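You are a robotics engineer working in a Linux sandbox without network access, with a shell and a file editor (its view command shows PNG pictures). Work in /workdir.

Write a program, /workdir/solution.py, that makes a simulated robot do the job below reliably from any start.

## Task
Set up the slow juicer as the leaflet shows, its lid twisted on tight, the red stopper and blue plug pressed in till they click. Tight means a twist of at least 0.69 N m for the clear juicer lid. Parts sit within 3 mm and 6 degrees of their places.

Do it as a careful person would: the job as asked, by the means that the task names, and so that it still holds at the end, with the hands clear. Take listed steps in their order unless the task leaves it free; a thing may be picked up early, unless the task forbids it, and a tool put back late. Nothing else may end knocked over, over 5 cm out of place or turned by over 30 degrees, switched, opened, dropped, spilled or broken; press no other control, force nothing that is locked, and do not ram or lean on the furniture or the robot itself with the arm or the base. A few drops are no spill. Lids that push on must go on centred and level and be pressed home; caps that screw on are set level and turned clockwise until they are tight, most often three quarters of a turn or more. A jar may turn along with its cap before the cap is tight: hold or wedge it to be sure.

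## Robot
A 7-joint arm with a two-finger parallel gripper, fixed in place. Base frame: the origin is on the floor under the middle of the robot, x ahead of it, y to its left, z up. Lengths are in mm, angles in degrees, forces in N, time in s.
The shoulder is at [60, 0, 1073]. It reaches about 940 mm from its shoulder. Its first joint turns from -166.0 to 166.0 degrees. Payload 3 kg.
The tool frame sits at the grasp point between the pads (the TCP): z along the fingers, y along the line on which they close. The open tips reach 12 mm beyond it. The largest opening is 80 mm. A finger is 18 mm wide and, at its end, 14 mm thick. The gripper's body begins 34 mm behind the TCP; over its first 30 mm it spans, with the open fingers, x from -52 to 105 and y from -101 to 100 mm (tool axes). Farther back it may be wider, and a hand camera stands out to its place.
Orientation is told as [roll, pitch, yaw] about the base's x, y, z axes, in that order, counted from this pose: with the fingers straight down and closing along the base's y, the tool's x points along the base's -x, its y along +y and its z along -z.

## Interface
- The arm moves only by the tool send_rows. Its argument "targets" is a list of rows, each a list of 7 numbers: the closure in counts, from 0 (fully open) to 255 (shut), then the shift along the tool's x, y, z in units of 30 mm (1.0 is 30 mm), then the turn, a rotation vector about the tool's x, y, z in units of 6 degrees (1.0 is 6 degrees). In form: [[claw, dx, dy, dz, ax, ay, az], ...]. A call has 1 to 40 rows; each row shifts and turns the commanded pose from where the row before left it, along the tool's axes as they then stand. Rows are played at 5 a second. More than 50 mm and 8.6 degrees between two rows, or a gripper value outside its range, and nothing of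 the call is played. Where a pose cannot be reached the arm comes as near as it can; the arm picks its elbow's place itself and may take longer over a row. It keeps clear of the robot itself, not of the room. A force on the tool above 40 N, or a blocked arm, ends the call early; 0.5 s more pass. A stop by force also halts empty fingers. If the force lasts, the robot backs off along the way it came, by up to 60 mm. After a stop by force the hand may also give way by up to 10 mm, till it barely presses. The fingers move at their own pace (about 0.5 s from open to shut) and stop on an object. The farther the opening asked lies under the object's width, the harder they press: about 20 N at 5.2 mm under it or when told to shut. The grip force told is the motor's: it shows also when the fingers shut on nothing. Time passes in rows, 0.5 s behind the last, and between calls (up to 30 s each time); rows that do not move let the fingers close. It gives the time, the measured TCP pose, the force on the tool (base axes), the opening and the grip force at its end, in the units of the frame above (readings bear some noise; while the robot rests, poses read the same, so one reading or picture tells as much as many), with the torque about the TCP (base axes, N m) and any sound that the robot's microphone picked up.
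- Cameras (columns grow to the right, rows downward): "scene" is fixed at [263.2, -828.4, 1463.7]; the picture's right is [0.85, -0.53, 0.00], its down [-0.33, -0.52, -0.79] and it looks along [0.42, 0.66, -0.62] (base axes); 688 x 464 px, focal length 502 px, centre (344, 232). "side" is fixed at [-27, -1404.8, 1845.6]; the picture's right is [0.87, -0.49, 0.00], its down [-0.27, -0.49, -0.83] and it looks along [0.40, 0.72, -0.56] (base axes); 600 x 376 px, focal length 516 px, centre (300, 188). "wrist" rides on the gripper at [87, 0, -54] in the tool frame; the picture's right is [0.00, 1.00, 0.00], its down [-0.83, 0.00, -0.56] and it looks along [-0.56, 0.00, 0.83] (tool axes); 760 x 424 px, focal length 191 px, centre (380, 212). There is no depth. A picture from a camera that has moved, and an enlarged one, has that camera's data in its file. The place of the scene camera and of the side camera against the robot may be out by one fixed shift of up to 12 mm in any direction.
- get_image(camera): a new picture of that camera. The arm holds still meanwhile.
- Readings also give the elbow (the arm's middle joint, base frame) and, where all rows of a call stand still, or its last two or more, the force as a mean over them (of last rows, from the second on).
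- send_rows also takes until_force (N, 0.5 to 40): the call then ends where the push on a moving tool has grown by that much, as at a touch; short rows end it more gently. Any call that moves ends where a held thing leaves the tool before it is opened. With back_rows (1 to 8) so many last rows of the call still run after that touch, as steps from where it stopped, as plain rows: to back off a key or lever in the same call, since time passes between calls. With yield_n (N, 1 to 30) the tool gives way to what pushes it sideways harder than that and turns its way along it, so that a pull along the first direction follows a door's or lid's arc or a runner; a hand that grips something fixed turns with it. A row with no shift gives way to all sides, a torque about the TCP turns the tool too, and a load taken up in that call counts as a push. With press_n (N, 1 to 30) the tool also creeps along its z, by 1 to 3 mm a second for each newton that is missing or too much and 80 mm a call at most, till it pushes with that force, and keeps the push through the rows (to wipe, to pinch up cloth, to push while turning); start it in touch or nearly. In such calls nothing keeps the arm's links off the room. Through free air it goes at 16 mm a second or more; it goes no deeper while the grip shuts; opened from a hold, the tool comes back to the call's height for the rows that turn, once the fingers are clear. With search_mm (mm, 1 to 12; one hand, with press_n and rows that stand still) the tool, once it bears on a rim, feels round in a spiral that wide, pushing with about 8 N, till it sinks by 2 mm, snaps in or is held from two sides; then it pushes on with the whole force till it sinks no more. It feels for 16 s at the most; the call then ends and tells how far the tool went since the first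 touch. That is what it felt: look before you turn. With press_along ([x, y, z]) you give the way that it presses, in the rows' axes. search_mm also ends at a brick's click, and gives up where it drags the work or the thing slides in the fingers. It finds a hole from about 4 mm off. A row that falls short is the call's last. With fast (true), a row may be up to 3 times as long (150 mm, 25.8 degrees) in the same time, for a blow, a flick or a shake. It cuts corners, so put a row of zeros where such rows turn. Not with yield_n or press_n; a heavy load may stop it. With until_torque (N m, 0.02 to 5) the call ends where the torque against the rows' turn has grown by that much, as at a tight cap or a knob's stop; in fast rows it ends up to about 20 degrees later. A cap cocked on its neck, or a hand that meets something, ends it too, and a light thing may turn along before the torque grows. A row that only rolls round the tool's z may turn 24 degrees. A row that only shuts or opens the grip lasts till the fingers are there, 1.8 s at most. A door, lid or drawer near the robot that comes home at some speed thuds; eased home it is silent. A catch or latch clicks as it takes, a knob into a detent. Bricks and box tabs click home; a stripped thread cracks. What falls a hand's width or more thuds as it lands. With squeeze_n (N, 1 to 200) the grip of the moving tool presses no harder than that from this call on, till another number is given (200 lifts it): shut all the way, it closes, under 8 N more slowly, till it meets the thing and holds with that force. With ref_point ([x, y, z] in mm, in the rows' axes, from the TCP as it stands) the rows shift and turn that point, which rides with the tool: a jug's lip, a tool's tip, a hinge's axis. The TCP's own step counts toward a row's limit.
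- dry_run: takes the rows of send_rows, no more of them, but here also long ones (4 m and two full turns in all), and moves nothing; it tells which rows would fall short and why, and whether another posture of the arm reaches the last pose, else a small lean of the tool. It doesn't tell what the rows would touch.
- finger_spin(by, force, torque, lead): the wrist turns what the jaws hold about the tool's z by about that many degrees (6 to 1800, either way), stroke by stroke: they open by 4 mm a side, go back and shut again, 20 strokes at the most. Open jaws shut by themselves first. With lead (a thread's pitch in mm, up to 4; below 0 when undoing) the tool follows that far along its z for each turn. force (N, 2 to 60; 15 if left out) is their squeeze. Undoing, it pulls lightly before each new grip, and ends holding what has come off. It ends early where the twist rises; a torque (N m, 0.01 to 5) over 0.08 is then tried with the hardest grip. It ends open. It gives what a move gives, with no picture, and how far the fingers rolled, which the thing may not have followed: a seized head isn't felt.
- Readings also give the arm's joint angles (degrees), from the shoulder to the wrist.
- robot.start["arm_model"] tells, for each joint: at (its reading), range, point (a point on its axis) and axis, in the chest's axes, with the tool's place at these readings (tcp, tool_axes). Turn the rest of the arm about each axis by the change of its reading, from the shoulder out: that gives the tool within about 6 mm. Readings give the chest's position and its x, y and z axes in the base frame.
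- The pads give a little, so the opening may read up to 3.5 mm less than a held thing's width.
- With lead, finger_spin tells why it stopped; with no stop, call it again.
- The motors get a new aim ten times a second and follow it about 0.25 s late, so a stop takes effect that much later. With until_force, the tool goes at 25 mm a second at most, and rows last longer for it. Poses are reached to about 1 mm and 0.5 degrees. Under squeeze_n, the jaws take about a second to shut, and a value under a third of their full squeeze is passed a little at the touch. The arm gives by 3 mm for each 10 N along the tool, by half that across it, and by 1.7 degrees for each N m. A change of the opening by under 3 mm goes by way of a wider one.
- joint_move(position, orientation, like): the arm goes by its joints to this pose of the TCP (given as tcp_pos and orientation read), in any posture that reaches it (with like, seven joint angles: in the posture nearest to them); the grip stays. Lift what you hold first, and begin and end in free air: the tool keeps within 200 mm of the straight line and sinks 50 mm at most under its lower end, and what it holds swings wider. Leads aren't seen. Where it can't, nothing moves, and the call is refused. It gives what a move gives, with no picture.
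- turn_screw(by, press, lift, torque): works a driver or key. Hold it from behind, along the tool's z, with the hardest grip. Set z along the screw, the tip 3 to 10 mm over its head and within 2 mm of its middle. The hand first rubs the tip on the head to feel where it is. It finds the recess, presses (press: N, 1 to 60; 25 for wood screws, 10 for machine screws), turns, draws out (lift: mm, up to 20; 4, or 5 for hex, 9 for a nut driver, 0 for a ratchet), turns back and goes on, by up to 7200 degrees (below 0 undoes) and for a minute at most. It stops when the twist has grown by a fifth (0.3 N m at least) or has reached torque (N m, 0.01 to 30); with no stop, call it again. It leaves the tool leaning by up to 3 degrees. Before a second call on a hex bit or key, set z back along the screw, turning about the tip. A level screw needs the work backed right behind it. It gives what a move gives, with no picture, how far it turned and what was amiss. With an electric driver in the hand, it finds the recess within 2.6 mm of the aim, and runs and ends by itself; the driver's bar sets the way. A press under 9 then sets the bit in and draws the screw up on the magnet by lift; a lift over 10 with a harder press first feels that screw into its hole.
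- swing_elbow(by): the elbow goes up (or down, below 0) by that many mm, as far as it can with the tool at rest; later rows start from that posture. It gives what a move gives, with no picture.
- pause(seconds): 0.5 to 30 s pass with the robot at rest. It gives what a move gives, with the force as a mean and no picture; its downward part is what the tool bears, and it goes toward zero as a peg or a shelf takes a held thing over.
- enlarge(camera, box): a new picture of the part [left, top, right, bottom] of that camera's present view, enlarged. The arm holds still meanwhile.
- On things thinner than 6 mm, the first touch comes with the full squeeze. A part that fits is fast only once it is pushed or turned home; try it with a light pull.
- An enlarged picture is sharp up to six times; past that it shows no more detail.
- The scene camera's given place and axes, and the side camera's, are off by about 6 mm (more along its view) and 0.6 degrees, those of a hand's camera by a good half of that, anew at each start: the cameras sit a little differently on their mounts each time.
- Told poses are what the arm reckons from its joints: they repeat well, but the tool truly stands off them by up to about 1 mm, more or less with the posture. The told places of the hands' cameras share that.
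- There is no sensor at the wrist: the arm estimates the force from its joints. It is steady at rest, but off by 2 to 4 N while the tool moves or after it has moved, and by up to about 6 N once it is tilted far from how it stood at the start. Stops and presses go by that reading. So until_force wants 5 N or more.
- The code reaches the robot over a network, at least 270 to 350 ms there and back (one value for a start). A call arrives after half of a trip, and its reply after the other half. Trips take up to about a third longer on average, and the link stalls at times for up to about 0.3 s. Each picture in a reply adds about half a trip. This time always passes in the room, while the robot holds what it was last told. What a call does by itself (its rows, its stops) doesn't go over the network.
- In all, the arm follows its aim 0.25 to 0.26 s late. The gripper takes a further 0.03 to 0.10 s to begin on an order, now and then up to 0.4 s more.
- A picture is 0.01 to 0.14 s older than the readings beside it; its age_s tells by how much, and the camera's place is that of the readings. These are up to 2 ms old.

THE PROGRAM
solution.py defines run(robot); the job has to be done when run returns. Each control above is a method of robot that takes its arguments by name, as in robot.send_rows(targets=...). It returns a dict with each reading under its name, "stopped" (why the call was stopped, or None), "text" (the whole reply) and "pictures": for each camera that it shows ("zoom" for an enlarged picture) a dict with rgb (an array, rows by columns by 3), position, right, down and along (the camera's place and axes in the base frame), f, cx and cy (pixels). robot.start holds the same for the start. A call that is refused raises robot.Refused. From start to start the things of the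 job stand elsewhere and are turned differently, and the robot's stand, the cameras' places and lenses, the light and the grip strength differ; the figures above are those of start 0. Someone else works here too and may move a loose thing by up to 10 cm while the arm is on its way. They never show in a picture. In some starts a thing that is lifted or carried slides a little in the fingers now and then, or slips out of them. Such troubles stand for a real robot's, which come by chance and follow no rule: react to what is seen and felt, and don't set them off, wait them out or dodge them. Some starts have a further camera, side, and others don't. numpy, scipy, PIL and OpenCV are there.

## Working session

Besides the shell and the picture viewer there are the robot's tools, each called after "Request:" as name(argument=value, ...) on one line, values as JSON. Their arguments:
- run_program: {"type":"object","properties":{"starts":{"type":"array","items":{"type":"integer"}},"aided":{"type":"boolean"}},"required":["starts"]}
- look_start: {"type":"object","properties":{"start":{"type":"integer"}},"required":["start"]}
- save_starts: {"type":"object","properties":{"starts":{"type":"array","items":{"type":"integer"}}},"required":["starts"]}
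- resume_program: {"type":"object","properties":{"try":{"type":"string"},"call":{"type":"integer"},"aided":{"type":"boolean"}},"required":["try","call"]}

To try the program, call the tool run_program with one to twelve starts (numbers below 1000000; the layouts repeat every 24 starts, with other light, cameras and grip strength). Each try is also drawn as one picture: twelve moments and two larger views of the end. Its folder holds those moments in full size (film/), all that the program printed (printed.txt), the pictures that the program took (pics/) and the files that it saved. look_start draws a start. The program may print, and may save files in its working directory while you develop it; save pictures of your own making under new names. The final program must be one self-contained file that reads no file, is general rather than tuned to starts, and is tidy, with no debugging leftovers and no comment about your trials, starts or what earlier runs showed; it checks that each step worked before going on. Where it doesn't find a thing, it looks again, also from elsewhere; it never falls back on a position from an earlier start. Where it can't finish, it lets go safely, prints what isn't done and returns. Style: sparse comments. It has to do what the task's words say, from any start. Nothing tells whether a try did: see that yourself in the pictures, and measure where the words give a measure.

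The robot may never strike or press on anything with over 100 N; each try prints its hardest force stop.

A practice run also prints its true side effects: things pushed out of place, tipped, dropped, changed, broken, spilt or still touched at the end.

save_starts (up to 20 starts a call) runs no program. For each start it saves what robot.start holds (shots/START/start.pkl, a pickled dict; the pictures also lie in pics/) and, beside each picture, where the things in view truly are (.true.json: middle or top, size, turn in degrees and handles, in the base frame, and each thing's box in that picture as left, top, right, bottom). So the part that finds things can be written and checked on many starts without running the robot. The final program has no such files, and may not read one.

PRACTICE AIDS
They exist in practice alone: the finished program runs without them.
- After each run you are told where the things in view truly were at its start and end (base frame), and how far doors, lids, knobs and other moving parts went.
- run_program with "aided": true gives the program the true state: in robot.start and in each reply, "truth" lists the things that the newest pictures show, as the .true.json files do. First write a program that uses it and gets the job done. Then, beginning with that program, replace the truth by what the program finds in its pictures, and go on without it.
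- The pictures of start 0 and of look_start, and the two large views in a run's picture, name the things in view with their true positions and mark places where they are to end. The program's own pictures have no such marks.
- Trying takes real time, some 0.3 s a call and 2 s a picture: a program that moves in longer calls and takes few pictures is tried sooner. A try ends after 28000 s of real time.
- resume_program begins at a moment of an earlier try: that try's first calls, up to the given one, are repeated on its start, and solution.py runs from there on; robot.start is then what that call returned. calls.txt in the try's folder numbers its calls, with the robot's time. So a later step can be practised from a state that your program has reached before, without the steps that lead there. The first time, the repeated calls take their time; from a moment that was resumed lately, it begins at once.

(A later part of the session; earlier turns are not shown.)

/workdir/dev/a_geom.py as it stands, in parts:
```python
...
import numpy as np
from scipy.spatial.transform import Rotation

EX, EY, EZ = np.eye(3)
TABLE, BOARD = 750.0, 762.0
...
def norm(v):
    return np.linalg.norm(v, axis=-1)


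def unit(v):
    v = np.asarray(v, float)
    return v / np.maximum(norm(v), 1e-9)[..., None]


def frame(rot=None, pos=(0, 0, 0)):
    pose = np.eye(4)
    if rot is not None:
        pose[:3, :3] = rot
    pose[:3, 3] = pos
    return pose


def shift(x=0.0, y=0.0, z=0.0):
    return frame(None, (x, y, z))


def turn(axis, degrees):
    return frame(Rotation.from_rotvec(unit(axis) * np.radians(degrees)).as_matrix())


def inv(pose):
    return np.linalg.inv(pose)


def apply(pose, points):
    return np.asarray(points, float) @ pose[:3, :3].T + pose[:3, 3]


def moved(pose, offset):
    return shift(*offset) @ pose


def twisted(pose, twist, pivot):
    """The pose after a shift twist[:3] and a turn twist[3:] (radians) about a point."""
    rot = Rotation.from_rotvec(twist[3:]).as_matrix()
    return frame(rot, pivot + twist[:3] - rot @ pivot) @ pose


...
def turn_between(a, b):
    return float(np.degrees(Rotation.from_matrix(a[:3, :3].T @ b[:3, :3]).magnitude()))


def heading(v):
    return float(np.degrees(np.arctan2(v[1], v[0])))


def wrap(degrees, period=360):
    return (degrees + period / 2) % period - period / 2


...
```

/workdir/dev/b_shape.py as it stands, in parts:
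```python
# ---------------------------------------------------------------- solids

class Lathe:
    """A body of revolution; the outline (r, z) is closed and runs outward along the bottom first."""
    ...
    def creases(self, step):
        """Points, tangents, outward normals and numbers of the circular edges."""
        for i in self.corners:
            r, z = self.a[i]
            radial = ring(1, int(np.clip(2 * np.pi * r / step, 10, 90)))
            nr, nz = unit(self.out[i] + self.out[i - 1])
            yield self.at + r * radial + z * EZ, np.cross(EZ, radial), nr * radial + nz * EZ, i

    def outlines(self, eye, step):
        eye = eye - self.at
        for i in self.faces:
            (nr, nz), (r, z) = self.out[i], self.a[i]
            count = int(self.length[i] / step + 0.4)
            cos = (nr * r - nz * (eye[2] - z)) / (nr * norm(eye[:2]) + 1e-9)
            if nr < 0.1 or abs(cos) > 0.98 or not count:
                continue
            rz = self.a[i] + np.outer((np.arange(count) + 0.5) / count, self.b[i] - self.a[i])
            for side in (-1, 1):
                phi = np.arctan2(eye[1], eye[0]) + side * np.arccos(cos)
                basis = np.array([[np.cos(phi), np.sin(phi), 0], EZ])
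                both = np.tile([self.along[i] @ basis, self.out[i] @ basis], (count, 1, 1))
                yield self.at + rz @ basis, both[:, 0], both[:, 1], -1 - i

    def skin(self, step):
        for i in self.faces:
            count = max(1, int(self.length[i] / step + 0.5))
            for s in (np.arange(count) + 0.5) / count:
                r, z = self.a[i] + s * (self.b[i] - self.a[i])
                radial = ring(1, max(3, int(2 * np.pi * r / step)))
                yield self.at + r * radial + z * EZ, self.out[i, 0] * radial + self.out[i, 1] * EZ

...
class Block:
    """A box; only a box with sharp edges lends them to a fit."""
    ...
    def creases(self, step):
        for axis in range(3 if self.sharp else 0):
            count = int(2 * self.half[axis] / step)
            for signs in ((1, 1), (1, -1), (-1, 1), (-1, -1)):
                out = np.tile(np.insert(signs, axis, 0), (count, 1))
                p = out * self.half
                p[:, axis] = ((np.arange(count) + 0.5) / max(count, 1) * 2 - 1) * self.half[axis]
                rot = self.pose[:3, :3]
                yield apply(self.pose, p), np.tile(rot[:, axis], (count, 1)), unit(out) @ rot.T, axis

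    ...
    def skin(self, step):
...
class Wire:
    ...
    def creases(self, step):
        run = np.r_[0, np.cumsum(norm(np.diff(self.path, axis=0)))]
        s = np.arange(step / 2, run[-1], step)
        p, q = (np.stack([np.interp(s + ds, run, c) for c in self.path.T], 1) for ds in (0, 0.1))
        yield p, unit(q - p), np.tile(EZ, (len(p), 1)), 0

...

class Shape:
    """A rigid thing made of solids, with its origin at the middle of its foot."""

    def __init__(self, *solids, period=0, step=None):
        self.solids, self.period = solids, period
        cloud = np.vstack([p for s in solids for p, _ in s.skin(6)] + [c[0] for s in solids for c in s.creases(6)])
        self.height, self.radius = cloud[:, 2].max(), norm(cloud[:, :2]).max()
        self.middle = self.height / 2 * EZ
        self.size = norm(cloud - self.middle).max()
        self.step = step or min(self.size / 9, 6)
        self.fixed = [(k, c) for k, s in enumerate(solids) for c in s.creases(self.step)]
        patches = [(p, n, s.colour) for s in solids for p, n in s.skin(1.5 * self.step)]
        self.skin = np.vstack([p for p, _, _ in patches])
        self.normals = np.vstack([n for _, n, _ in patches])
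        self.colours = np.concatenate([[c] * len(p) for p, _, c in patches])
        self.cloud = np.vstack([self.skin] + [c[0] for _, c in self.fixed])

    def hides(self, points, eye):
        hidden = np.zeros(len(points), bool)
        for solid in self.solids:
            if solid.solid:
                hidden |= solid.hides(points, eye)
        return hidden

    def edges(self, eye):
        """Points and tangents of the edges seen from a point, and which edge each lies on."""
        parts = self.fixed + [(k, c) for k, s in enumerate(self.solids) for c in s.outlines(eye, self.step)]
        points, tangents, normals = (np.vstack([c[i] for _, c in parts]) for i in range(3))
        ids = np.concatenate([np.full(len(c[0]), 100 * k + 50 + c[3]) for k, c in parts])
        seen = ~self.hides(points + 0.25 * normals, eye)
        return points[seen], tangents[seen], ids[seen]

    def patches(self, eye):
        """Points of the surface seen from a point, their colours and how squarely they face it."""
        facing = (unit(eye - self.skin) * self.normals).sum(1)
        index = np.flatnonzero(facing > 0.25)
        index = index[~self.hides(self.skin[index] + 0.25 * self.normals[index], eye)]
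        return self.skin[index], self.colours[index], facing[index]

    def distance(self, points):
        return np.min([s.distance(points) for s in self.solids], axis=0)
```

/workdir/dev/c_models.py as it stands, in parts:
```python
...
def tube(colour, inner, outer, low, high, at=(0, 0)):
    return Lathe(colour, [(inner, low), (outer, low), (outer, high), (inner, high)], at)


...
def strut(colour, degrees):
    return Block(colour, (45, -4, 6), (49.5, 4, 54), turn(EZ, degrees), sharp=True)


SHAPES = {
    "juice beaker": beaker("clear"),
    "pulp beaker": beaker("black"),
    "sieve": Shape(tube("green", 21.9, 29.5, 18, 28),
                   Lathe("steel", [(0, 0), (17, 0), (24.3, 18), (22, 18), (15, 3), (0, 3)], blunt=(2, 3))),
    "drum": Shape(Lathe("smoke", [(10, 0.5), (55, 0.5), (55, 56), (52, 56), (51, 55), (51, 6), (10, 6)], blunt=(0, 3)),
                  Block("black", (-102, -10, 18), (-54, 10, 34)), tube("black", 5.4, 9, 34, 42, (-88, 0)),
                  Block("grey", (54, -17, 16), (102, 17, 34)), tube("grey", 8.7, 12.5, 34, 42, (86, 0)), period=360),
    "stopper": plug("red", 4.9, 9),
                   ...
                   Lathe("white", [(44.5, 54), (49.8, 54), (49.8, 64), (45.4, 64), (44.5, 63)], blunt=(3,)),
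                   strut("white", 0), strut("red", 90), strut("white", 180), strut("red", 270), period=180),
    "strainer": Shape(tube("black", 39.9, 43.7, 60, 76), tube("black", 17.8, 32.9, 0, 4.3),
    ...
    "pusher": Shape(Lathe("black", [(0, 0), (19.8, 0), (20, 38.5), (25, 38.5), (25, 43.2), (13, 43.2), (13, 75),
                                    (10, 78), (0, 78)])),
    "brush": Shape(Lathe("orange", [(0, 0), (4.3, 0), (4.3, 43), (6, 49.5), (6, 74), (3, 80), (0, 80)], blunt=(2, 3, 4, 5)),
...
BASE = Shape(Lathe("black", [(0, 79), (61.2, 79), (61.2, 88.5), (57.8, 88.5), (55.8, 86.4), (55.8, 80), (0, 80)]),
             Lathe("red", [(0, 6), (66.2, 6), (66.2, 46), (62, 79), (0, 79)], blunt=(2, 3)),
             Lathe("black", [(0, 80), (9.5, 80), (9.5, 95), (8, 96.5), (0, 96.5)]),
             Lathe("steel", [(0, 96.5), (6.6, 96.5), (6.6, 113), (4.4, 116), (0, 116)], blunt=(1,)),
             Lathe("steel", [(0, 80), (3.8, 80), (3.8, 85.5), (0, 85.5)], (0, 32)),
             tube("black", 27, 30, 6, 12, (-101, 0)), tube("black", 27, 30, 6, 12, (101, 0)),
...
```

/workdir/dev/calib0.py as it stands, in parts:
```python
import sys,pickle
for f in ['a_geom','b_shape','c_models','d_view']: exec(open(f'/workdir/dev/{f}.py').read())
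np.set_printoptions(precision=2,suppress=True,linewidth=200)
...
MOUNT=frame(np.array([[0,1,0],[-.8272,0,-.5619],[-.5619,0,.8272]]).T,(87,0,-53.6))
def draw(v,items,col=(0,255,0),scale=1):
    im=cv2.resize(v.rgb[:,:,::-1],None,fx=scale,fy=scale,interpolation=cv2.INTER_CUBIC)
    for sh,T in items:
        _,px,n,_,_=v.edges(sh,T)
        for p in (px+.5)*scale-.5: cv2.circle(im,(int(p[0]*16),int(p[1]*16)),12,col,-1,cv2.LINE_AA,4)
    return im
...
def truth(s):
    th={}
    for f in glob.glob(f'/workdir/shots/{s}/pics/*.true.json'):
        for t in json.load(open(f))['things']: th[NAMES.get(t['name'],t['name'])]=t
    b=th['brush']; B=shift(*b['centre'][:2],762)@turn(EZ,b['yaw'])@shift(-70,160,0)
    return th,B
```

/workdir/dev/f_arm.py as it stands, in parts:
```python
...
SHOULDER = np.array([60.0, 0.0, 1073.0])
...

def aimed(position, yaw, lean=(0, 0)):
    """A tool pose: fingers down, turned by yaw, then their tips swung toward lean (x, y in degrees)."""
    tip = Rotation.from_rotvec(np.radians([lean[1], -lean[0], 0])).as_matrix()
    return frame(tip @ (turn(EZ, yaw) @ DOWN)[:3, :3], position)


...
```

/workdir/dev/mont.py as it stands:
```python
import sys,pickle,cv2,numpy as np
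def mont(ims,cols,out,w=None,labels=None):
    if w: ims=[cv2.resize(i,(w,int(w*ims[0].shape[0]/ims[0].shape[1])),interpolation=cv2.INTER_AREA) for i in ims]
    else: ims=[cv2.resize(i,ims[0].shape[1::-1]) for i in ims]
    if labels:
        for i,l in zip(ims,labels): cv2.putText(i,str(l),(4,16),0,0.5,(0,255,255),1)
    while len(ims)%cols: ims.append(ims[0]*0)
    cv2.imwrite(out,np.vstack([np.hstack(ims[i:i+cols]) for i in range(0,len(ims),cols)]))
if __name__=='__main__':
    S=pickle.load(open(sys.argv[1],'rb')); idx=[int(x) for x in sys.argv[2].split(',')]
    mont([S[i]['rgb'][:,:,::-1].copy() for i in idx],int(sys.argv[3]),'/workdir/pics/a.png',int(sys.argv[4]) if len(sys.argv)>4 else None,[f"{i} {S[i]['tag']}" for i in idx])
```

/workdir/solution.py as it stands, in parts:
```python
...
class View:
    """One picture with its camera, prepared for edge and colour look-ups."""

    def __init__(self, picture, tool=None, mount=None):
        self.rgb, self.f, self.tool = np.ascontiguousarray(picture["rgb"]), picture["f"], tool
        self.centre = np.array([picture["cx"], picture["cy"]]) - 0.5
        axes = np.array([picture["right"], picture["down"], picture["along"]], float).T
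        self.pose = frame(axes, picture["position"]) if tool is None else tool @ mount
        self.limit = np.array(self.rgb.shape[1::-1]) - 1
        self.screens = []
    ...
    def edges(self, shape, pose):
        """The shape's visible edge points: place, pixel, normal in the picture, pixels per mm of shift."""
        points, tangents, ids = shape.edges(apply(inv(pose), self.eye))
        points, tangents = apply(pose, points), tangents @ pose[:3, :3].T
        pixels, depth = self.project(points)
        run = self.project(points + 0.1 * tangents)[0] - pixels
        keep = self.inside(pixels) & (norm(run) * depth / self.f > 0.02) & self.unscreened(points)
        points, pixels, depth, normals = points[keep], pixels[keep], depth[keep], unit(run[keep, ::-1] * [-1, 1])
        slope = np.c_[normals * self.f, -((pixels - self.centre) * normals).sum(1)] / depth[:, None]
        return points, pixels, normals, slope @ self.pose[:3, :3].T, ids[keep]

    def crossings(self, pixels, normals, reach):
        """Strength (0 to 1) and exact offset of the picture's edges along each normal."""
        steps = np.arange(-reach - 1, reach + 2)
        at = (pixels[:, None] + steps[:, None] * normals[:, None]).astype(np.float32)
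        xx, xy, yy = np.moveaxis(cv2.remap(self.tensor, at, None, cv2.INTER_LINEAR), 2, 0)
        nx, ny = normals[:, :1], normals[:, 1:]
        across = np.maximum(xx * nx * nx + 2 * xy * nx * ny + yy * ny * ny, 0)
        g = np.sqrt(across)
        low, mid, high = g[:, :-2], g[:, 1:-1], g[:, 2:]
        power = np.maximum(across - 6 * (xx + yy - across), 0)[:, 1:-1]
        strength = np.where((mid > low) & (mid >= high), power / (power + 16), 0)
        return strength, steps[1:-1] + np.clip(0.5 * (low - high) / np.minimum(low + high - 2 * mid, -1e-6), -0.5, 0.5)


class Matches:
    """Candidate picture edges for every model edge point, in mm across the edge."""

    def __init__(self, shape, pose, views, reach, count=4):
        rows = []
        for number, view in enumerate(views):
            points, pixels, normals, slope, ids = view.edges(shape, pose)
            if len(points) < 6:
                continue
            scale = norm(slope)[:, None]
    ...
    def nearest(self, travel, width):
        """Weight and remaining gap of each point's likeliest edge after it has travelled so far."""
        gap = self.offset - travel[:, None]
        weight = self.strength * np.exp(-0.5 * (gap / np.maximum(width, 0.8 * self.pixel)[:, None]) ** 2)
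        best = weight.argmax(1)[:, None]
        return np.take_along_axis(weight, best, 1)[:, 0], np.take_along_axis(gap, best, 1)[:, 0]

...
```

View /workdir/pics/a.png

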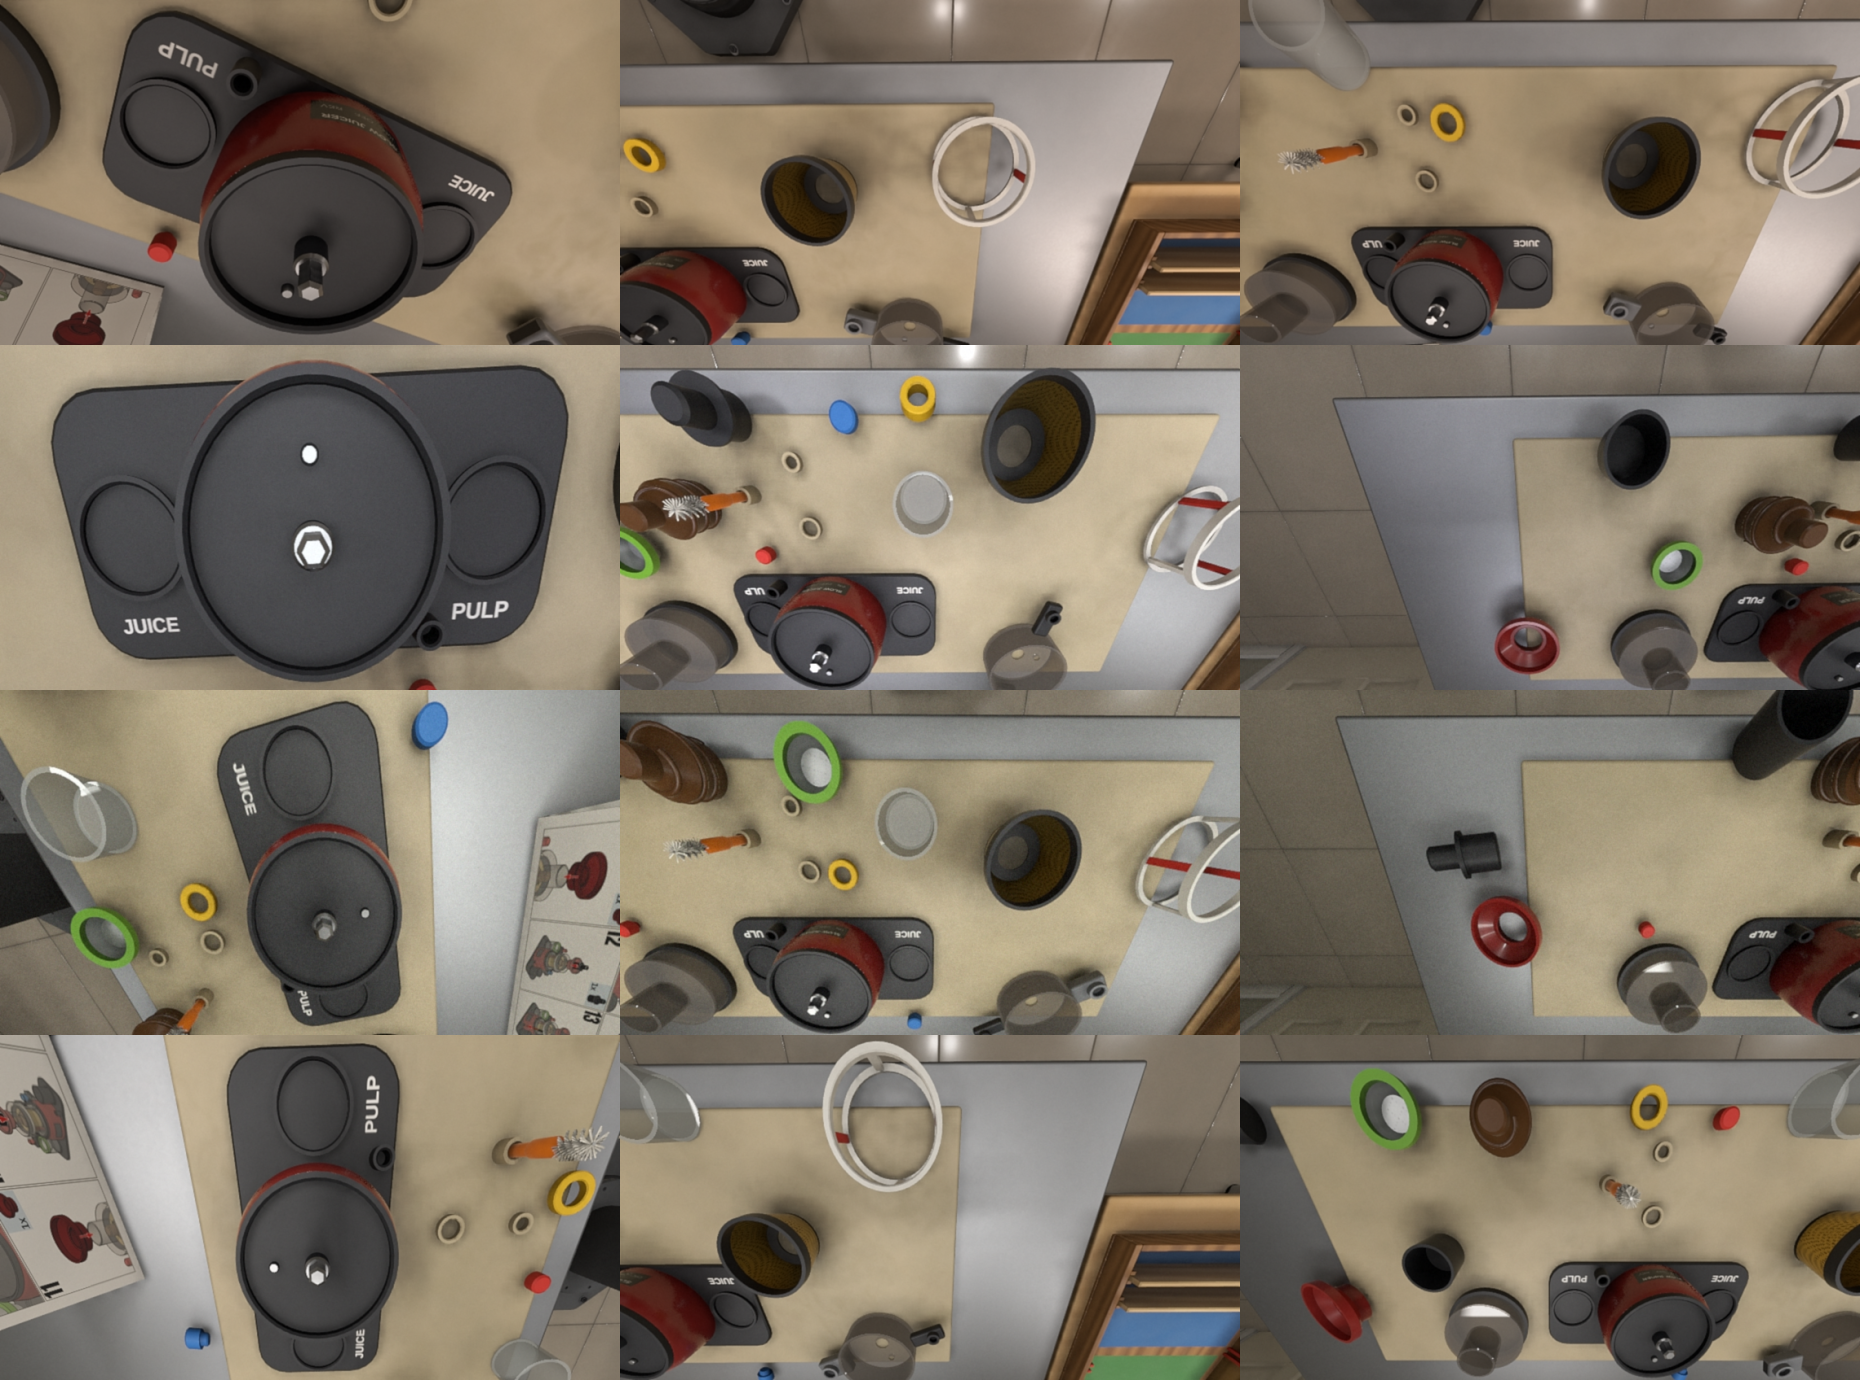

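```bash
cd /workdir/dev; cat > d_view.py <<'E'
# ---------------------------------------------------------------- pictures

# hue, saturation, and brightness relative to the bright part of the picture
COLOURS = {
    "red": ((-20, 13), (0.42, 2), (-1, 9)),
    "orange": ((14, 35), (0.64, 2), (0.3, 9)),
    "brown": ((8, 34), (0.27, 0.8), (-1, 0.8)),
    "gold": ((28, 54), (0.55, 2), (-1, 1.1)),
    "yellow": ((36, 62), (0.5, 2), (0.3, 9)),
    "green": ((68, 130), (0.35, 2), (-1, 9)),
    "blue": ((195, 235), (0.38, 2), (-1, 9)),
    "black": (None, (-1, 0.42), (-1, 0.58)),
    "white": (None, (-1, 0.22), (0.5, 9)),
    "clear": (None, (-1, 0.23), (0.46, 9)),
    "smoke": (None, (-1, 0.4), (0.22, 9)),
}


def within(values, limits, softness):
    return np.clip(0.5 + np.minimum(values - limits[0], limits[1] - values) / softness, 0, 1)


class View:
    """One picture with its camera, prepared for edge and colour look-ups."""

    def __init__(self, picture, tool=None, mount=None):
        self.rgb, self.f, self.tool = np.ascontiguousarray(picture["rgb"]), picture["f"], tool
        self.centre = np.array([picture["cx"], picture["cy"]]) - 0.5
        axes = np.array([picture["right"], picture["down"], picture["along"]], float).T
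        self.pose = frame(axes, picture["position"]) if tool is None else tool @ mount
        self.error = 8.0 if tool is None else 0.5
        self.limit = np.array(self.rgb.shape[1::-1]) - 1
        self.screens, self.maps, self.balance = [], {}, np.ones(3)
        tone = cv2.GaussianBlur(np.sqrt(self.rgb.astype(np.float32) + 12), (0, 0), 1.0)
        gx, gy = cv2.Scharr(tone, -1, 1, 0) / 32, cv2.Scharr(tone, -1, 0, 1) / 32
        tensor = np.dstack([(gx * gx).sum(2), (gx * gy).sum(2), (gy * gy).sum(2)])
        noise = np.quantile(tensor[::3, ::3, 0] + tensor[::3, ::3, 2], 0.3)
        self.tensor = tensor / np.float32(max(noise, 2e-4))

    @property
    def eye(self):
        return self.pose[:3, 3]

    def project(self, points):
        q = (points - self.eye) @ self.pose[:3, :3]
        depth = np.maximum(q[..., 2], 1e-3)
        return self.centre + self.f * q[..., :2] / depth[..., None], depth

    def inside(self, pixels, margin=2):
        return ((pixels > margin) & (pixels < self.limit - margin)).all(-1)

    def cells(self, points):
        """Row and column of each point, and whether it is in the picture."""
        pixels = self.project(points)[0]
        at = np.clip(pixels + 0.5, 0, self.limit).astype(int)
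        return at[..., 1], at[..., 0], self.inside(pixels)

    def unscreened(self, points):
        free = np.ones(len(points), bool)
        if len(points):
            rays = unit(points - self.eye)
            for shape, pose in self.screens:
                offset = apply(pose, shape.middle) - self.eye
                if norm(np.cross(rays, offset)).min() < shape.size:
                    back = inv(pose)
                    free &= ~shape.hides(apply(back, points), apply(back, self.eye))
        return free

    def colour(self, name):
        """How well each pixel agrees with a colour, from 0 to 1."""
        if "hsv" not in self.maps:
            smooth = cv2.GaussianBlur(self.rgb, (0, 0), 1.0) * self.balance.astype(np.float32)
            hsv = cv2.cvtColor(smooth + 3, cv2.COLOR_RGB2HSV)
            hsv[..., 0], hsv[..., 2] = wrap(hsv[..., 0] - 140) + 140, hsv[..., 2] / np.quantile(hsv[::4, ::4, 2], 0.8)
            self.maps["hsv"] = hsv.astype(np.float16)
        if name not in self.maps:
            agree = 1.0
            for channel, (limits, softness) in enumerate(zip(COLOURS[name], (6, 0.08, 0.12))):
                if limits:
                    agree = agree * within(self.maps["hsv"][..., channel].astype(np.float32), limits, softness)
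            self.maps[name] = agree.astype(np.float16)
        return self.maps[name]

    def edge_distance(self):
        """Pixels to the nearest edge, for each of eight edge directions."""
        if "edges" not in self.maps:
            xx, xy, yy = np.moveaxis(self.tensor, 2, 0)
            size, way = np.minimum(np.hypot(xx - yy, 2 * xy) ** 0.5 * 50, 2e4), np.arctan2(2 * xy, xx - yy) / 2
            edges = cv2.Canny((size * np.cos(way)).astype(np.int16), (size * np.sin(way)).astype(np.int16),
                              130, 220, L2gradient=True) > 0
            gaps = [cv2.distanceTransform(np.uint8(~edges | (np.abs(wrap(way - k * np.pi / 8, np.pi)) > 0.33)),
                                          cv2.DIST_L2, 3) for k in range(8)]
            self.maps["edges"] = np.minimum(gaps, 250).astype(np.float16)
        return self.maps["edges"]

    def edges(self, shape, pose):
        """The shape's visible edge points: place, pixel, normal in the picture, pixels per mm of shift."""
        points, tangents = shape.edges(apply(inv(pose), self.eye))
        points, tangents = apply(pose, points), tangents @ pose[:3, :3].T
        pixels, depth = self.project(points)
        run = self.project(points + 0.1 * tangents)[0] - pixels
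        keep = self.inside(pixels) & (norm(run) * depth / self.f > 0.02) & self.unscreened(points)
        points, pixels, depth, normals = points[keep], pixels[keep], depth[keep], unit(run[keep, ::-1] * [-1, 1])
        slope = np.c_[normals * self.f, -((pixels - self.centre) * normals).sum(1)] / depth[:, None]
        return points, pixels, normals, slope @ self.pose[:3, :3].T

    def crossings(self, pixels, normals, reach):
        """Strength (0 to 1) and exact offset of the picture's edges along each normal."""
        steps = np.arange(-reach - 1, reach + 2)
        at = (pixels[:, None] + steps[:, None] * normals[:, None]).astype(np.float32)
        xx, xy, yy = np.moveaxis(cv2.remap(self.tensor, at, None, cv2.INTER_LINEAR), 2, 0)
        nx, ny = normals[:, :1], normals[:, 1:]
        across = np.maximum(xx * nx * nx + 2 * xy * nx * ny + yy * ny * ny, 0)
        size = np.sqrt(across)
        low, mid, high = size[:, :-2], size[:, 1:-1], size[:, 2:]
        power = np.maximum(across - 6 * (xx + yy - across), 0)[:, 1:-1]
        strength = np.where((mid > low) & (mid >= high), power / (power + 16), 0)
        return strength, steps[1:-1] + np.clip(0.5 * (low - high) / np.minimum(low + high - 2 * mid, -1e-6), -0.5, 0.5)

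    def hues(self, shape, pose, offsets, most=70):
        """Colour agreement, and the share of the shape in view, for each offset of the pose."""
        points, colours = shape.patches(apply(inv(pose), self.eye), most)
        points = apply(pose, points)
        free = self.unscreened(points)
        rows, columns, inside = self.cells(points + offsets[:, None])
        inside = inside & free
        agree = np.zeros(inside.shape)
        for name in set(colours):
            mine = colours == name
            agree[:, mine] = self.colour(name)[rows[:, mine], columns[:, mine]]
        seen = inside.sum(1)
        return (agree * inside).sum(1) / np.maximum(seen, 1), seen / max(len(points), 1)

    def outlines(self, shape, pose, offsets, tolerance, most=80):
        """How nearly the shape's edges lie on picture edges of their direction, for each offset of the pose."""
        points, _, normals, slope = self.edges(shape, pose)
        if len(points) < 6:
            return np.zeros(len(offsets))
        pick = np.linspace(0, len(points) - 1, min(most, len(points))).astype(int)
        way = np.round(np.arctan2(normals[pick, 1], normals[pick, 0]) * 8 / np.pi).astype(int)
        rows, columns, inside = self.cells(points[pick] + offsets[:, None])
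        width = max(tolerance * np.median(norm(slope)), 1.5)
        near, cross = (np.exp(-0.5 * (self.edge_distance()[k % 8, rows, columns].astype(np.float32) / width) ** 2)
                       for k in (way, way + 4))
        return ((near - 0.4 * cross) * inside).sum(1) / (inside.sum(1) + 4)


E
cat > e_fit.py <<'E'
# ---------------------------------------------------------------- fitting

class Matches:
    """Candidate picture edges for every model edge point, in mm across the edge."""

    def __init__(self, shape, poses, views, reach):
        rows = []
        for number, (pose, view) in enumerate(zip(poses, views)):
            points, pixels, normals, slope = view.edges(shape, pose)
            if len(points) < 8:
                continue
            scale = norm(slope)[:, None]
            strength, offset = view.crossings(pixels, normals, max(3, int(np.ceil(reach * np.median(scale)))))
            best = np.argsort(-strength * np.exp(-(offset / scale / max(reach, 2)) ** 2), axis=1)[:, :4]
            share = 25 / (len(points) + 40) / np.maximum(1 / scale[:, 0], 0.25) ** 2
            rows.append((points, slope / scale, np.take_along_axis(offset, best, 1) / scale,
                         np.take_along_axis(strength, best, 1), 1 / scale[:, 0], share, np.full(len(points), number)))
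        self.found = bool(rows)
        if rows:
            self.points, self.way, self.offset, self.strength, self.pixel, self.share, self.view = map(
                np.concatenate, zip(*rows))

    def jacobian(self, pivot):
        return np.c_[self.way, np.cross(self.points - pivot, self.way)]

    def nearest(self, travel, width):
        """Weight and remaining gap of each point's likeliest edge after it has travelled so far."""
        gap = self.offset - travel[..., None]
        weight = self.strength * np.exp(-0.5 * (gap / np.maximum(width, 0.8 * self.pixel)[:, None]) ** 2)
        best = weight.argmax(-1)[..., None]
        return np.take_along_axis(weight, best, -1)[..., 0], np.take_along_axis(gap, best, -1)[..., 0]

    def solve(self, jacobian, stiffness, rest, reach, tries):
        """Reweighted least squares from several starts, with a spring toward rest."""
        mean_square = jacobian.T @ jacobian / len(jacobian)
        spread = np.linalg.cholesky(np.linalg.inv(mean_square * 25 / reach ** 2 + stiffness))
        x = np.random.default_rng(0).normal(size=(tries, len(rest))) @ spread.T
        x[0] = 0
        for width in reach * np.array([0.45, 0.35, 0.28, 0.22, 0.2]):
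            weight, gap = self.nearest(x @ jacobian.T, width)
            weighted = jacobian.T * (weight * self.share)[:, None]
            force = (weighted @ gap[..., None])[..., 0] + (rest - x) @ stiffness
            x = x + np.linalg.solve(weighted @ jacobian + stiffness, force[..., None])[..., 0]
        gain = self.nearest(x @ jacobian.T, width)[0] @ (self.share * np.maximum(width, self.pixel) ** 2)
        return x[np.argmax(gain - 0.5 * (((x - rest) @ stiffness) * (x - rest)).sum(1))]


def springs(mm, degrees, axes=np.eye(3)):
    """Stiffness of a belief that a pose is right to so many mm and degrees along and about the axes."""
    both = np.kron(np.eye(2), axes)
    return both @ np.diag(np.r_[np.ones(3) * mm, np.ones(3) * np.radians(degrees)] ** -2.0) @ both.T


class Fit:
    """The pose of a shape that best explains some pictures, with a score from 0 to 1 for each picture."""

    def __init__(self, shape, pose, views, reach=4.0, belief=None):
        belief = springs(15, 30) if belief is None else belief
        guess, slips = pose, np.zeros((len(views), 3))
        self.pose, self.score, self.scores, self.seen = pose, 0.0, np.zeros(len(views)), np.zeros(len(views))
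        for round_, width in enumerate((reach, max(reach / 2, 1.5), 1.5)):
            matches = Matches(shape, [moved(pose, s) for s in slips], views, width)
            if not matches.found:
                return
            pivot = apply(pose, shape.middle)
            jacobian = np.hstack([matches.jacobian(pivot)] +
                                 [matches.way * (matches.view == k)[:, None] for k in range(len(views))])
            stiffness = np.diag(np.r_[np.zeros(6), np.repeat([v.error ** -2 for v in views], 3)])
            stiffness[:6, :6] = belief
            if not shape.period:
                stiffness[3:6, 3:6] += 1e6 * np.outer(pose[:3, 2], pose[:3, 2])
            rest = np.r_[apply(guess, shape.middle) - pivot,
                         Rotation.from_matrix(guess[:3, :3] @ pose[:3, :3].T).as_rotvec(), -slips.ravel()]
            x = matches.solve(jacobian, stiffness, rest, width, (12, 6, 1)[round_])
            pose, slips = twisted(pose, x[:6], pivot), slips + x[6:].reshape(-1, 3)
        weight = matches.nearest(jacobian @ x, 0.4)[0]
        self.pose = pose
        for k, view in enumerate(views):
            mine = weight[matches.view == k]
            if len(mine):
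                hue, seen = view.hues(shape, pose, slips[k:k + 1])
                self.scores[k], self.seen[k] = mine.sum() / (len(mine) + 5) * min(1, hue[0] / 0.75), seen[0]
        self.score = float(self.scores @ self.seen / (self.seen.sum() + 0.1))


def calibrate(base, mount, views):
    """The base's pose and the hand camera's true mount, from pictures of the base taken all round."""
    stiffness = np.zeros((12, 12))
    stiffness[:6, :6], stiffness[6:, 6:] = springs([30, 30, 0.01], [0.01, 0.01, 10]), springs(4, 0.4)
    for reach in (5, 3, 2, 1.5, 1.5):
        for view in views:
            view.pose = view.tool @ mount
        matches = Matches(BASE, [base] * len(views), views, reach)
        if not matches.found:
            break
        jacobian = np.c_[matches.jacobian(base[:3, 3]), np.zeros((len(matches.view), 6))]
        for k, view in enumerate(views):
            mine = matches.view == k
            jacobian[mine, 6:] = -matches.jacobian(view.eye)[mine] @ np.kron(np.eye(2), view.tool[:3, :3])
        rest = np.r_[np.zeros(6), MOUNT[:3, 3] - mount[:3, 3],
                     Rotation.from_matrix(MOUNT[:3, :3] @ mount[:3, :3].T).as_rotvec()]
        x = matches.solve(jacobian, stiffness, rest, reach, 12 if reach > 2 else 1)
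        base, mount = twisted(base, x[:6], base[:3, 3]), twisted(mount, x[6:], mount[:3, 3])
    for view in views:
        view.pose = view.tool @ mount
    return base, mount


def rough_scores(shape, pose, offsets, views, tolerance):
    """A quick score of the pose at many offsets; colour first, then edges where the colour agrees."""
    hues, seen = np.transpose([view.hues(shape, pose, offsets, 30) for view in views], (1, 0, 2))
    hue = (hues * seen).sum(0) / (seen.sum(0) + 0.1)
    scores = np.zeros(len(offsets))
    alive = np.flatnonzero(hue > 0.3)
    if len(alive):
        middle = offsets[alive[np.argmin(norm(offsets[alive] - offsets[alive].mean(0)))]]
        for view, weight in zip(views, seen[:, alive]):
            if weight.any():
                scores[alive] += weight * view.outlines(shape, moved(pose, middle), offsets[alive] - middle, tolerance)
    return (scores / (seen.sum(0) + 0.3) + 0.1) * np.minimum(hue / 0.75, 1)


def grid(half, step):
    ticks = np.arange(-half, half + 1e-6, step)
    return np.stack(np.meshgrid(ticks, ticks, [0.0]), -1).reshape(-1, 3)


def best_spin(shape, pose, views):
    """The pose turned about its own axis to where the pictures agree best."""
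    options = [pose @ turn(EZ, a) for a in np.arange(0, shape.period, 4)]
    still = np.zeros((1, 3))

    def worth(option):
        return sum((v.outlines(shape.marks, option, still, 2.0)[0] + 0.3) * v.hues(shape.marks, option, still)[0][0]
                   for v in views)
    return max(options, key=worth) if options else pose


def find_base(views):
    """The base's pose from wide pictures: a big red patch at table height, then its outline."""
    best = None
    for view in views:
        count, _, stats, middles = cv2.connectedComponentsWithStats(np.uint8(view.colour("red") > 0.5))
        for k in 1 + np.argsort(-stats[1:, 4])[:4]:
            ray = view.pose[:3, :3] @ np.r_[(middles[k] - view.centre) / view.f, 1]
            spot = view.eye + ray * (BOARD + 45 - view.eye[2]) / ray[2]
            if ray[2] > 0 or norm(spot - SHOULDER) > 1100:
                continue
            offsets, options = grid(72, 6), []
            for yaw in heading(spot - SHOULDER) - 90 + np.arange(-84, 85, 7):
                pose = shift(*spot[:2], BOARD) @ turn(EZ, yaw)
                scores = rough_scores(BASE, pose, offsets, [view], 4.0)
                options.append((scores.max(), moved(pose, offsets[scores.argmax()])))
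            for _, pose in sorted(options, key=lambda o: -o[0])[:3]:
                fit = Fit(BASE, pose, [view], 7, springs([30, 30, 0.1], [0.1, 0.1, 20]))
                if best is None or fit.score > best.score:
                    best = fit
    return best


class Bench:
    """The table with the board and the base on it, and the parts as they were last seen."""

    def __init__(self, base):
        self.base, self.parts = base, {}

    def local(self, points):
        return apply(inv(self.base), points)

    def ground(self, points):
        p = self.local(points)
        return np.where((np.abs(p[..., 0]) < 420) & (np.abs(p[..., 1] + 60) < 170), BOARD, TABLE)

    def things(self, without=()):
        return [(BASE, self.base), (HOLDERS, self.base)] + [
            (SHAPES[name], pose) for name, pose in self.parts.items() if name not in without]

    def stances(self, shape, spot, half, thorough):
        """Ways in which a part may lie near a spot: upright, tipped over an edge of the board, or any way."""
        x, y, _ = self.local(spot)
        near = half + min(shape.radius, 55)
        edges = [a for a, gap in ((0, x - 420), (90, y - 110), (180, x + 420), (270, y + 230)) if abs(gap) < near]
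        tips = [(0, 0)] + [(a, t) for a in edges for t in ((11, 24) if shape.size > 30 else (28,))]
        if thorough:
            tips = [(0, 180)] + [(a, 20) for a in range(0, 360, 45)] + [(a, shape.lying) for a in range(0, 360, 20)]
        return [frame(self.base[:3, :3]) @ turn(EZ, a) @ turn(EY, t) for a, t in tips]

    def search(self, name, views, spots, half, thorough=False):
        """The best fit of a part whose middle is within half (mm) of one of the spots."""
        shape, options = SHAPES[name], []
        core, step = shape.core, min(4.0, shape.size / 5)
        others = self.things([name])
        for spot in spots:
            spot = np.r_[spot[:2], BOARD + shape.height / 2]
            facing = [v for v in views if v.inside(v.project(spot + grid(half, half))[0]).mean() > 0.3]
            facing = sorted(facing, key=lambda v: norm(v.eye - spot) / v.f)[:3]
            if not facing or rough_colour(core, spot, half, facing) < 0.25:
                continue
            for stance in self.stances(core, spot, half, thorough):
                pose = moved(stance, spot - apply(stance, shape.middle))
                offsets, cloud = grid(half, step), apply(pose, core.hull)
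                feet = cloud[cloud[:, 2] < cloud[:, 2].min() + 25][::2]
                offsets[:, 2] = (self.ground(feet + offsets[:, None]) - feet[:, 2]).max(1)
                scores = rough_scores(core, pose, offsets, facing, 0.6 * step)
                for k in np.argsort(-scores)[:12]:
                    option = moved(pose, offsets[k])
                    if scores[k] > 0.1 and not overlaps(core, option, others):
                        options.append((scores[k], option, facing))
                        break
        fits = [Fit(core, pose, facing, 1.2 * step + 1)
                for _, pose, facing in sorted(options, key=lambda o: -o[0])[:6]]
        fits = [f for f in fits if self.rests(core, f.pose) and not overlaps(core, f.pose, others)]
        if not fits:
            return None
        pose = max(fits, key=lambda f: f.score).pose
        views = [v for v in views if v.inside(v.project(apply(pose, shape.middle))[0], -20)]
        return Fit(shape, best_spin(shape, pose, views), views, 3)

    def rests(self, shape, pose):
        cloud = apply(pose, shape.hull)
        return -7 < (cloud[:, 2] - self.ground(cloud)).min() < 14


def rough_colour(shape, spot, half, views):
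    """The most of a shape's main colour that the views show in a patch of its size near a spot."""
    points = spot + grid(half + 12, 4)
    side = int(round(np.sqrt(len(points))))
    best = 0.0
    for view in views:
        rows, columns, inside = view.cells(points)
        patch = (view.colour(shape.main_colour)[rows, columns] * inside).astype(np.float32).reshape(side, side)
        best = max(best, cv2.blur(patch, (3, 3)).max())
    return best


def overlaps(shape, pose, others):
    middle = apply(pose, shape.middle)
    for other, at in others:
        if norm(apply(at, other.middle) - middle) < shape.size + other.size:
            points = apply(inv(at) @ pose, shape.hull)
            if (other.distance(points) < -3).mean() > 0.05 or other.distance(apply(inv(at), [middle]))[0] < 0:
                return True
            if other is not HOLDERS and norm((apply(at, other.middle) - middle)[:2]) < 0.7 * other.core.radius:
                return True
    return False


E
python3 - <<'E'
s=open('b_shape.py').read()
i=s.index('class Shape:')
s=s[:i]+'''class Shape:
    """A rigid thing made of solids, with its origin at the middle of its foot.

    The solids are round about the axis; marks are not, and repeat after period degrees.
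    """

    def __init__(self, *solids, marks=(), period=0, lying=90, step=None):
        self.solids, self.period, self.lying = solids + tuple(marks), period, lying
        cloud = np.vstack([p for s in self.solids for p, *_ in (*s.skin(6), *s.creases(6))])
        self.height, self.radius = cloud[:, 2].max(), norm(cloud[:, :2]).max()
        self.middle = self.height / 2 * EZ
        self.size = norm(cloud - self.middle).max()
        self.step = step or min(self.size / 9, 5)
        self.fixed = [c for s in self.solids for c in s.creases(self.step)]
        patches = [(p, n, s.colour) for s in self.solids for p, n in s.skin(1.4 * self.step)]
        self.cloud = np.vstack([c[0] for c in patches + self.fixed])
        self.hull = self.cloud[ConvexHull(self.cloud).vertices]
        patches = [p for p in patches if p[2] in COLOURS]
        if patches:
            order = np.random.default_rng(0).permutation(sum(len(p[0]) for p in patches))[:500]
            self.skin, self.normals = (np.vstack([p[i] for p in patches])[order] for i in (0, 1))
            self.colours = np.concatenate([[c] * len(p) for p, _, c in patches])[order]
            self.main_colour = max(sorted(set(self.colours)), key=list(self.colours).count)
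        self.core = Shape(*solids, lying=lying) if marks else self
        self.marks = Marks(self, *marks) if marks else None

    def hides(self, points, eye):
        hidden = np.zeros(len(points), bool)
        for solid in self.solids:
            if solid.solid:
                hidden |= solid.hides(points, eye)
        return hidden

    def edges(self, eye):
        """Points and tangents of the edges seen from a point."""
        parts = self.fixed + [c for s in self.solids for c in s.outlines(eye, self.step)]
        points, tangents, normals = (np.vstack([c[i] for c in parts]) for i in range(3))
        seen = ~self.hides(points + 0.25 * normals, eye)
        return points[seen], tangents[seen]

    def patches(self, eye, most):
        """Points of the surface seen from a point, and their colours."""
        index = np.flatnonzero((unit(eye - self.skin) * self.normals).sum(1) > 0.3)[:2 * most]
        index = index[~self.hides(self.skin[index] + 0.25 * self.normals[index], eye)][:most]
        return self.skin[index], self.colours[index]

    def distance(self, points):
        return np.min([s.distance(points) for s in self.solids], axis=0)


class Marks(Shape):
    """Only the marks of a shape, hidden by the whole of it."""

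    def __init__(self, whole, *marks):
        super().__init__(*marks, step=3)
        self.hides = whole.hides


'''
s=s.replace("nr * radial + nz * EZ, i","nr * radial + nz * EZ").replace("both[:, 0], both[:, 1], -1 - i","both[:, 0], both[:, 1]").replace("unit(out) @ rot.T, axis","unit(out) @ rot.T").replace("np.tile(EZ, (len(p), 1)), 0","np.tile(EZ, (len(p), 1))").replace("Points, tangents, outward normals and numbers of the circular edges","Points, tangents and outward normals of the circular edges")
open('b_shape.py','w').write(s)
s=open('a_geom.py').read().replace("from scipy.spatial.transform","from scipy.spatial import ConvexHull\nfrom scipy.spatial.transform")
open('a_geom.py','w').write(s)
v=open('d_view.py').read(); i=v.index('# hue, sat'); j=v.index('def within')
col=v[i:j]; open('d_view.py','w').write(v[:i]+v[j:])
s=open('b_shape.py').read().replace("- solids\n\n","- solids\n\n"+col); open('b_shape.py','w').write(s)
s=open('c_models.py').read()
s=s.replace('''                  Block("black", (-102, -10, 18), (-54, 10, 34)), tube("black", 5.4, 9, 34, 42, (-88, 0)),
                  Block("grey", (54, -17, 16), (102, 17, 34)), tube("grey", 8.7, 12.5, 34, 42, (86, 0)), period=360),''','''                  marks=(Block("black", (-102, -10, 18), (-54, 10, 34)), tube("black", 5.4, 9, 34, 42, (-88, 0)),
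                         Block("grey", (54, -17, 16), (102, 17, 34)), tube("grey", 8.7, 12.5, 34, 42, (86, 0))),
                  period=360),''')
s=s.replace('''strut("white", 0), strut("red", 90), strut("white", 180), strut("red", 270), period=180),''','''marks=(strut("white", 0), strut("red", 90), strut("white", 180), strut("red", 270)), period=180),''')
s=s.replace("(10, 78), (0, 78)])),","(10, 78), (0, 78)]), lying=82),")
s=s.rstrip()+'''
HOLDERS = Shape(tube("wood", 5, 8.5, 0, 22, (70, -160)), tube("wood", 8.5, 12, 0, 8, (20, -120)),
                tube("wood", 5.5, 9, 0, 8, (20, -185)))


'''
open('c_models.py','w').write(s)
s=open('b_shape.py').read().replace('''    "white":''','''    "grey": (None, (-1, 0.2), (0.25, 9)),\n    "white":''');open('b_shape.py','w').write(s)
s=open('calib0.py').read().replace("'d_view']","'d_view','e_fit','f_arm']").replace("_,px,n,_,_=","_,px,n,_="); s='\n'.join(l for l in s.split('\n') if not l.startswith('MOUNT'));open('calib0.py','w').write(s)
E
cat > t9.py <<'E'
from calib0 import *
import time
for s in range(20):
    d=pickle.load(open(f'../shots/{s}/start.pkl','rb')); th,B=truth(s); o=[]
    for c,p in d['pictures'].items():
        t=time.time(); f=find_base([View(p)])
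        o.append(f"{c} none" if f is None else f"{c} {f.score:.2f} d={norm(f.pose[:3,3]-B[:3,3]):.0f} a={turn_between(f.pose,B):.0f} {time.time()-t:.0f}s")
    print(s,o)
E
python3 t9.py
```

```text
0 ['scene 0.44 d=8 a=1 1s', 'wrist 0.36 d=2 a=0 1s', 'side 0.39 d=25 a=1 1s']
1 ['scene 0.47 d=14 a=1 1s', 'wrist 0.42 d=4 a=1 1s', 'side 0.43 d=27 a=2 1s']
2 ['scene 0.47 d=12 a=1 1s', 'wrist 0.41 d=1 a=0 1s', 'side 0.45 d=6 a=0 1s']
3 ['scene 0.46 d=13 a=1 1s', 'wrist 0.45 d=1 a=0 1s', 'side 0.48 d=4 a=0 1s']
4 ['scene 0.46 d=12 a=0 1s', 'wrist 0.40 d=1 a=1 1s', 'side 0.44 d=9 a=0 1s']
5 ['scene 0.36 d=53 a=2 1s', 'wrist 0.42 d=2 a=0 1s', 'side 0.44 d=14 a=0 1s']
6 ['scene 0.39 d=18 a=1 1s', 'wrist 0.39 d=2 a=1 1s', 'side 0.42 d=16 a=0 1s']
7 ['scene 0.46 d=15 a=0 1s', 'wrist 0.48 d=4 a=1 1s', 'side 0.41 d=11 a=1 1s']
8 ['scene 0.39 d=24 a=0 1s', 'wrist 0.48 d=7 a=1 1s', 'side 0.41 d=33 a=1 1s']
9 ['scene 0.38 d=20 a=2 1s', 'wrist 0.43 d=4 a=0 1s', 'side 0.46 d=10 a=0 1s']
10 ['scene 0.46 d=11 a=0 1s', 'wrist 0.49 d=7 a=0 1s', 'side 0.40 d=11 a=1 1s']
11 ['scene 0.48 d=31 a=0 1s', 'wrist 0.38 d=7 a=0 1s', 'side 0.45 d=13 a=0 1s']
12 ['scene 0.49 d=19 a=1 1s', 'wrist 0.52 d=3 a=0 1s', 'side 0.46 d=6 a=1 1s']
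13 ['scene 0.46 d=25 a=0 1s', 'wrist 0.37 d=10 a=1 1s', 'side 0.44 d=8 a=0 1s']
14 ['scene 0.47 d=11 a=1 1s', 'wrist 0.47 d=3 a=0 1s', 'side 0.44 d=8 a=1 1s']
15 ['scene 0.44 d=5 a=0 1s', 'wrist 0.41 d=2 a=0 1s', 'side 0.42 d=9 a=0 1s']
16 ['scene 0.46 d=7 a=0 1s', 'wrist 0.33 d=2 a=0 1s', 'side 0.47 d=10 a=1 1s']
17 ['scene 0.39 d=24 a=0 1s', 'wrist 0.49 d=5 a=0 1s', 'side 0.44 d=8 a=0 1s']
18 ['scene 0.42 d=20 a=0 1s', 'wrist 0.39 d=2 a=1 1s', 'side 0.39 d=16 a=0 1s']
19 ['scene 0.46 d=7 a=1 1s', 'wrist 0.43 d=2 a=0 1s', 'side 0.50 d=4 a=0 1s']
```

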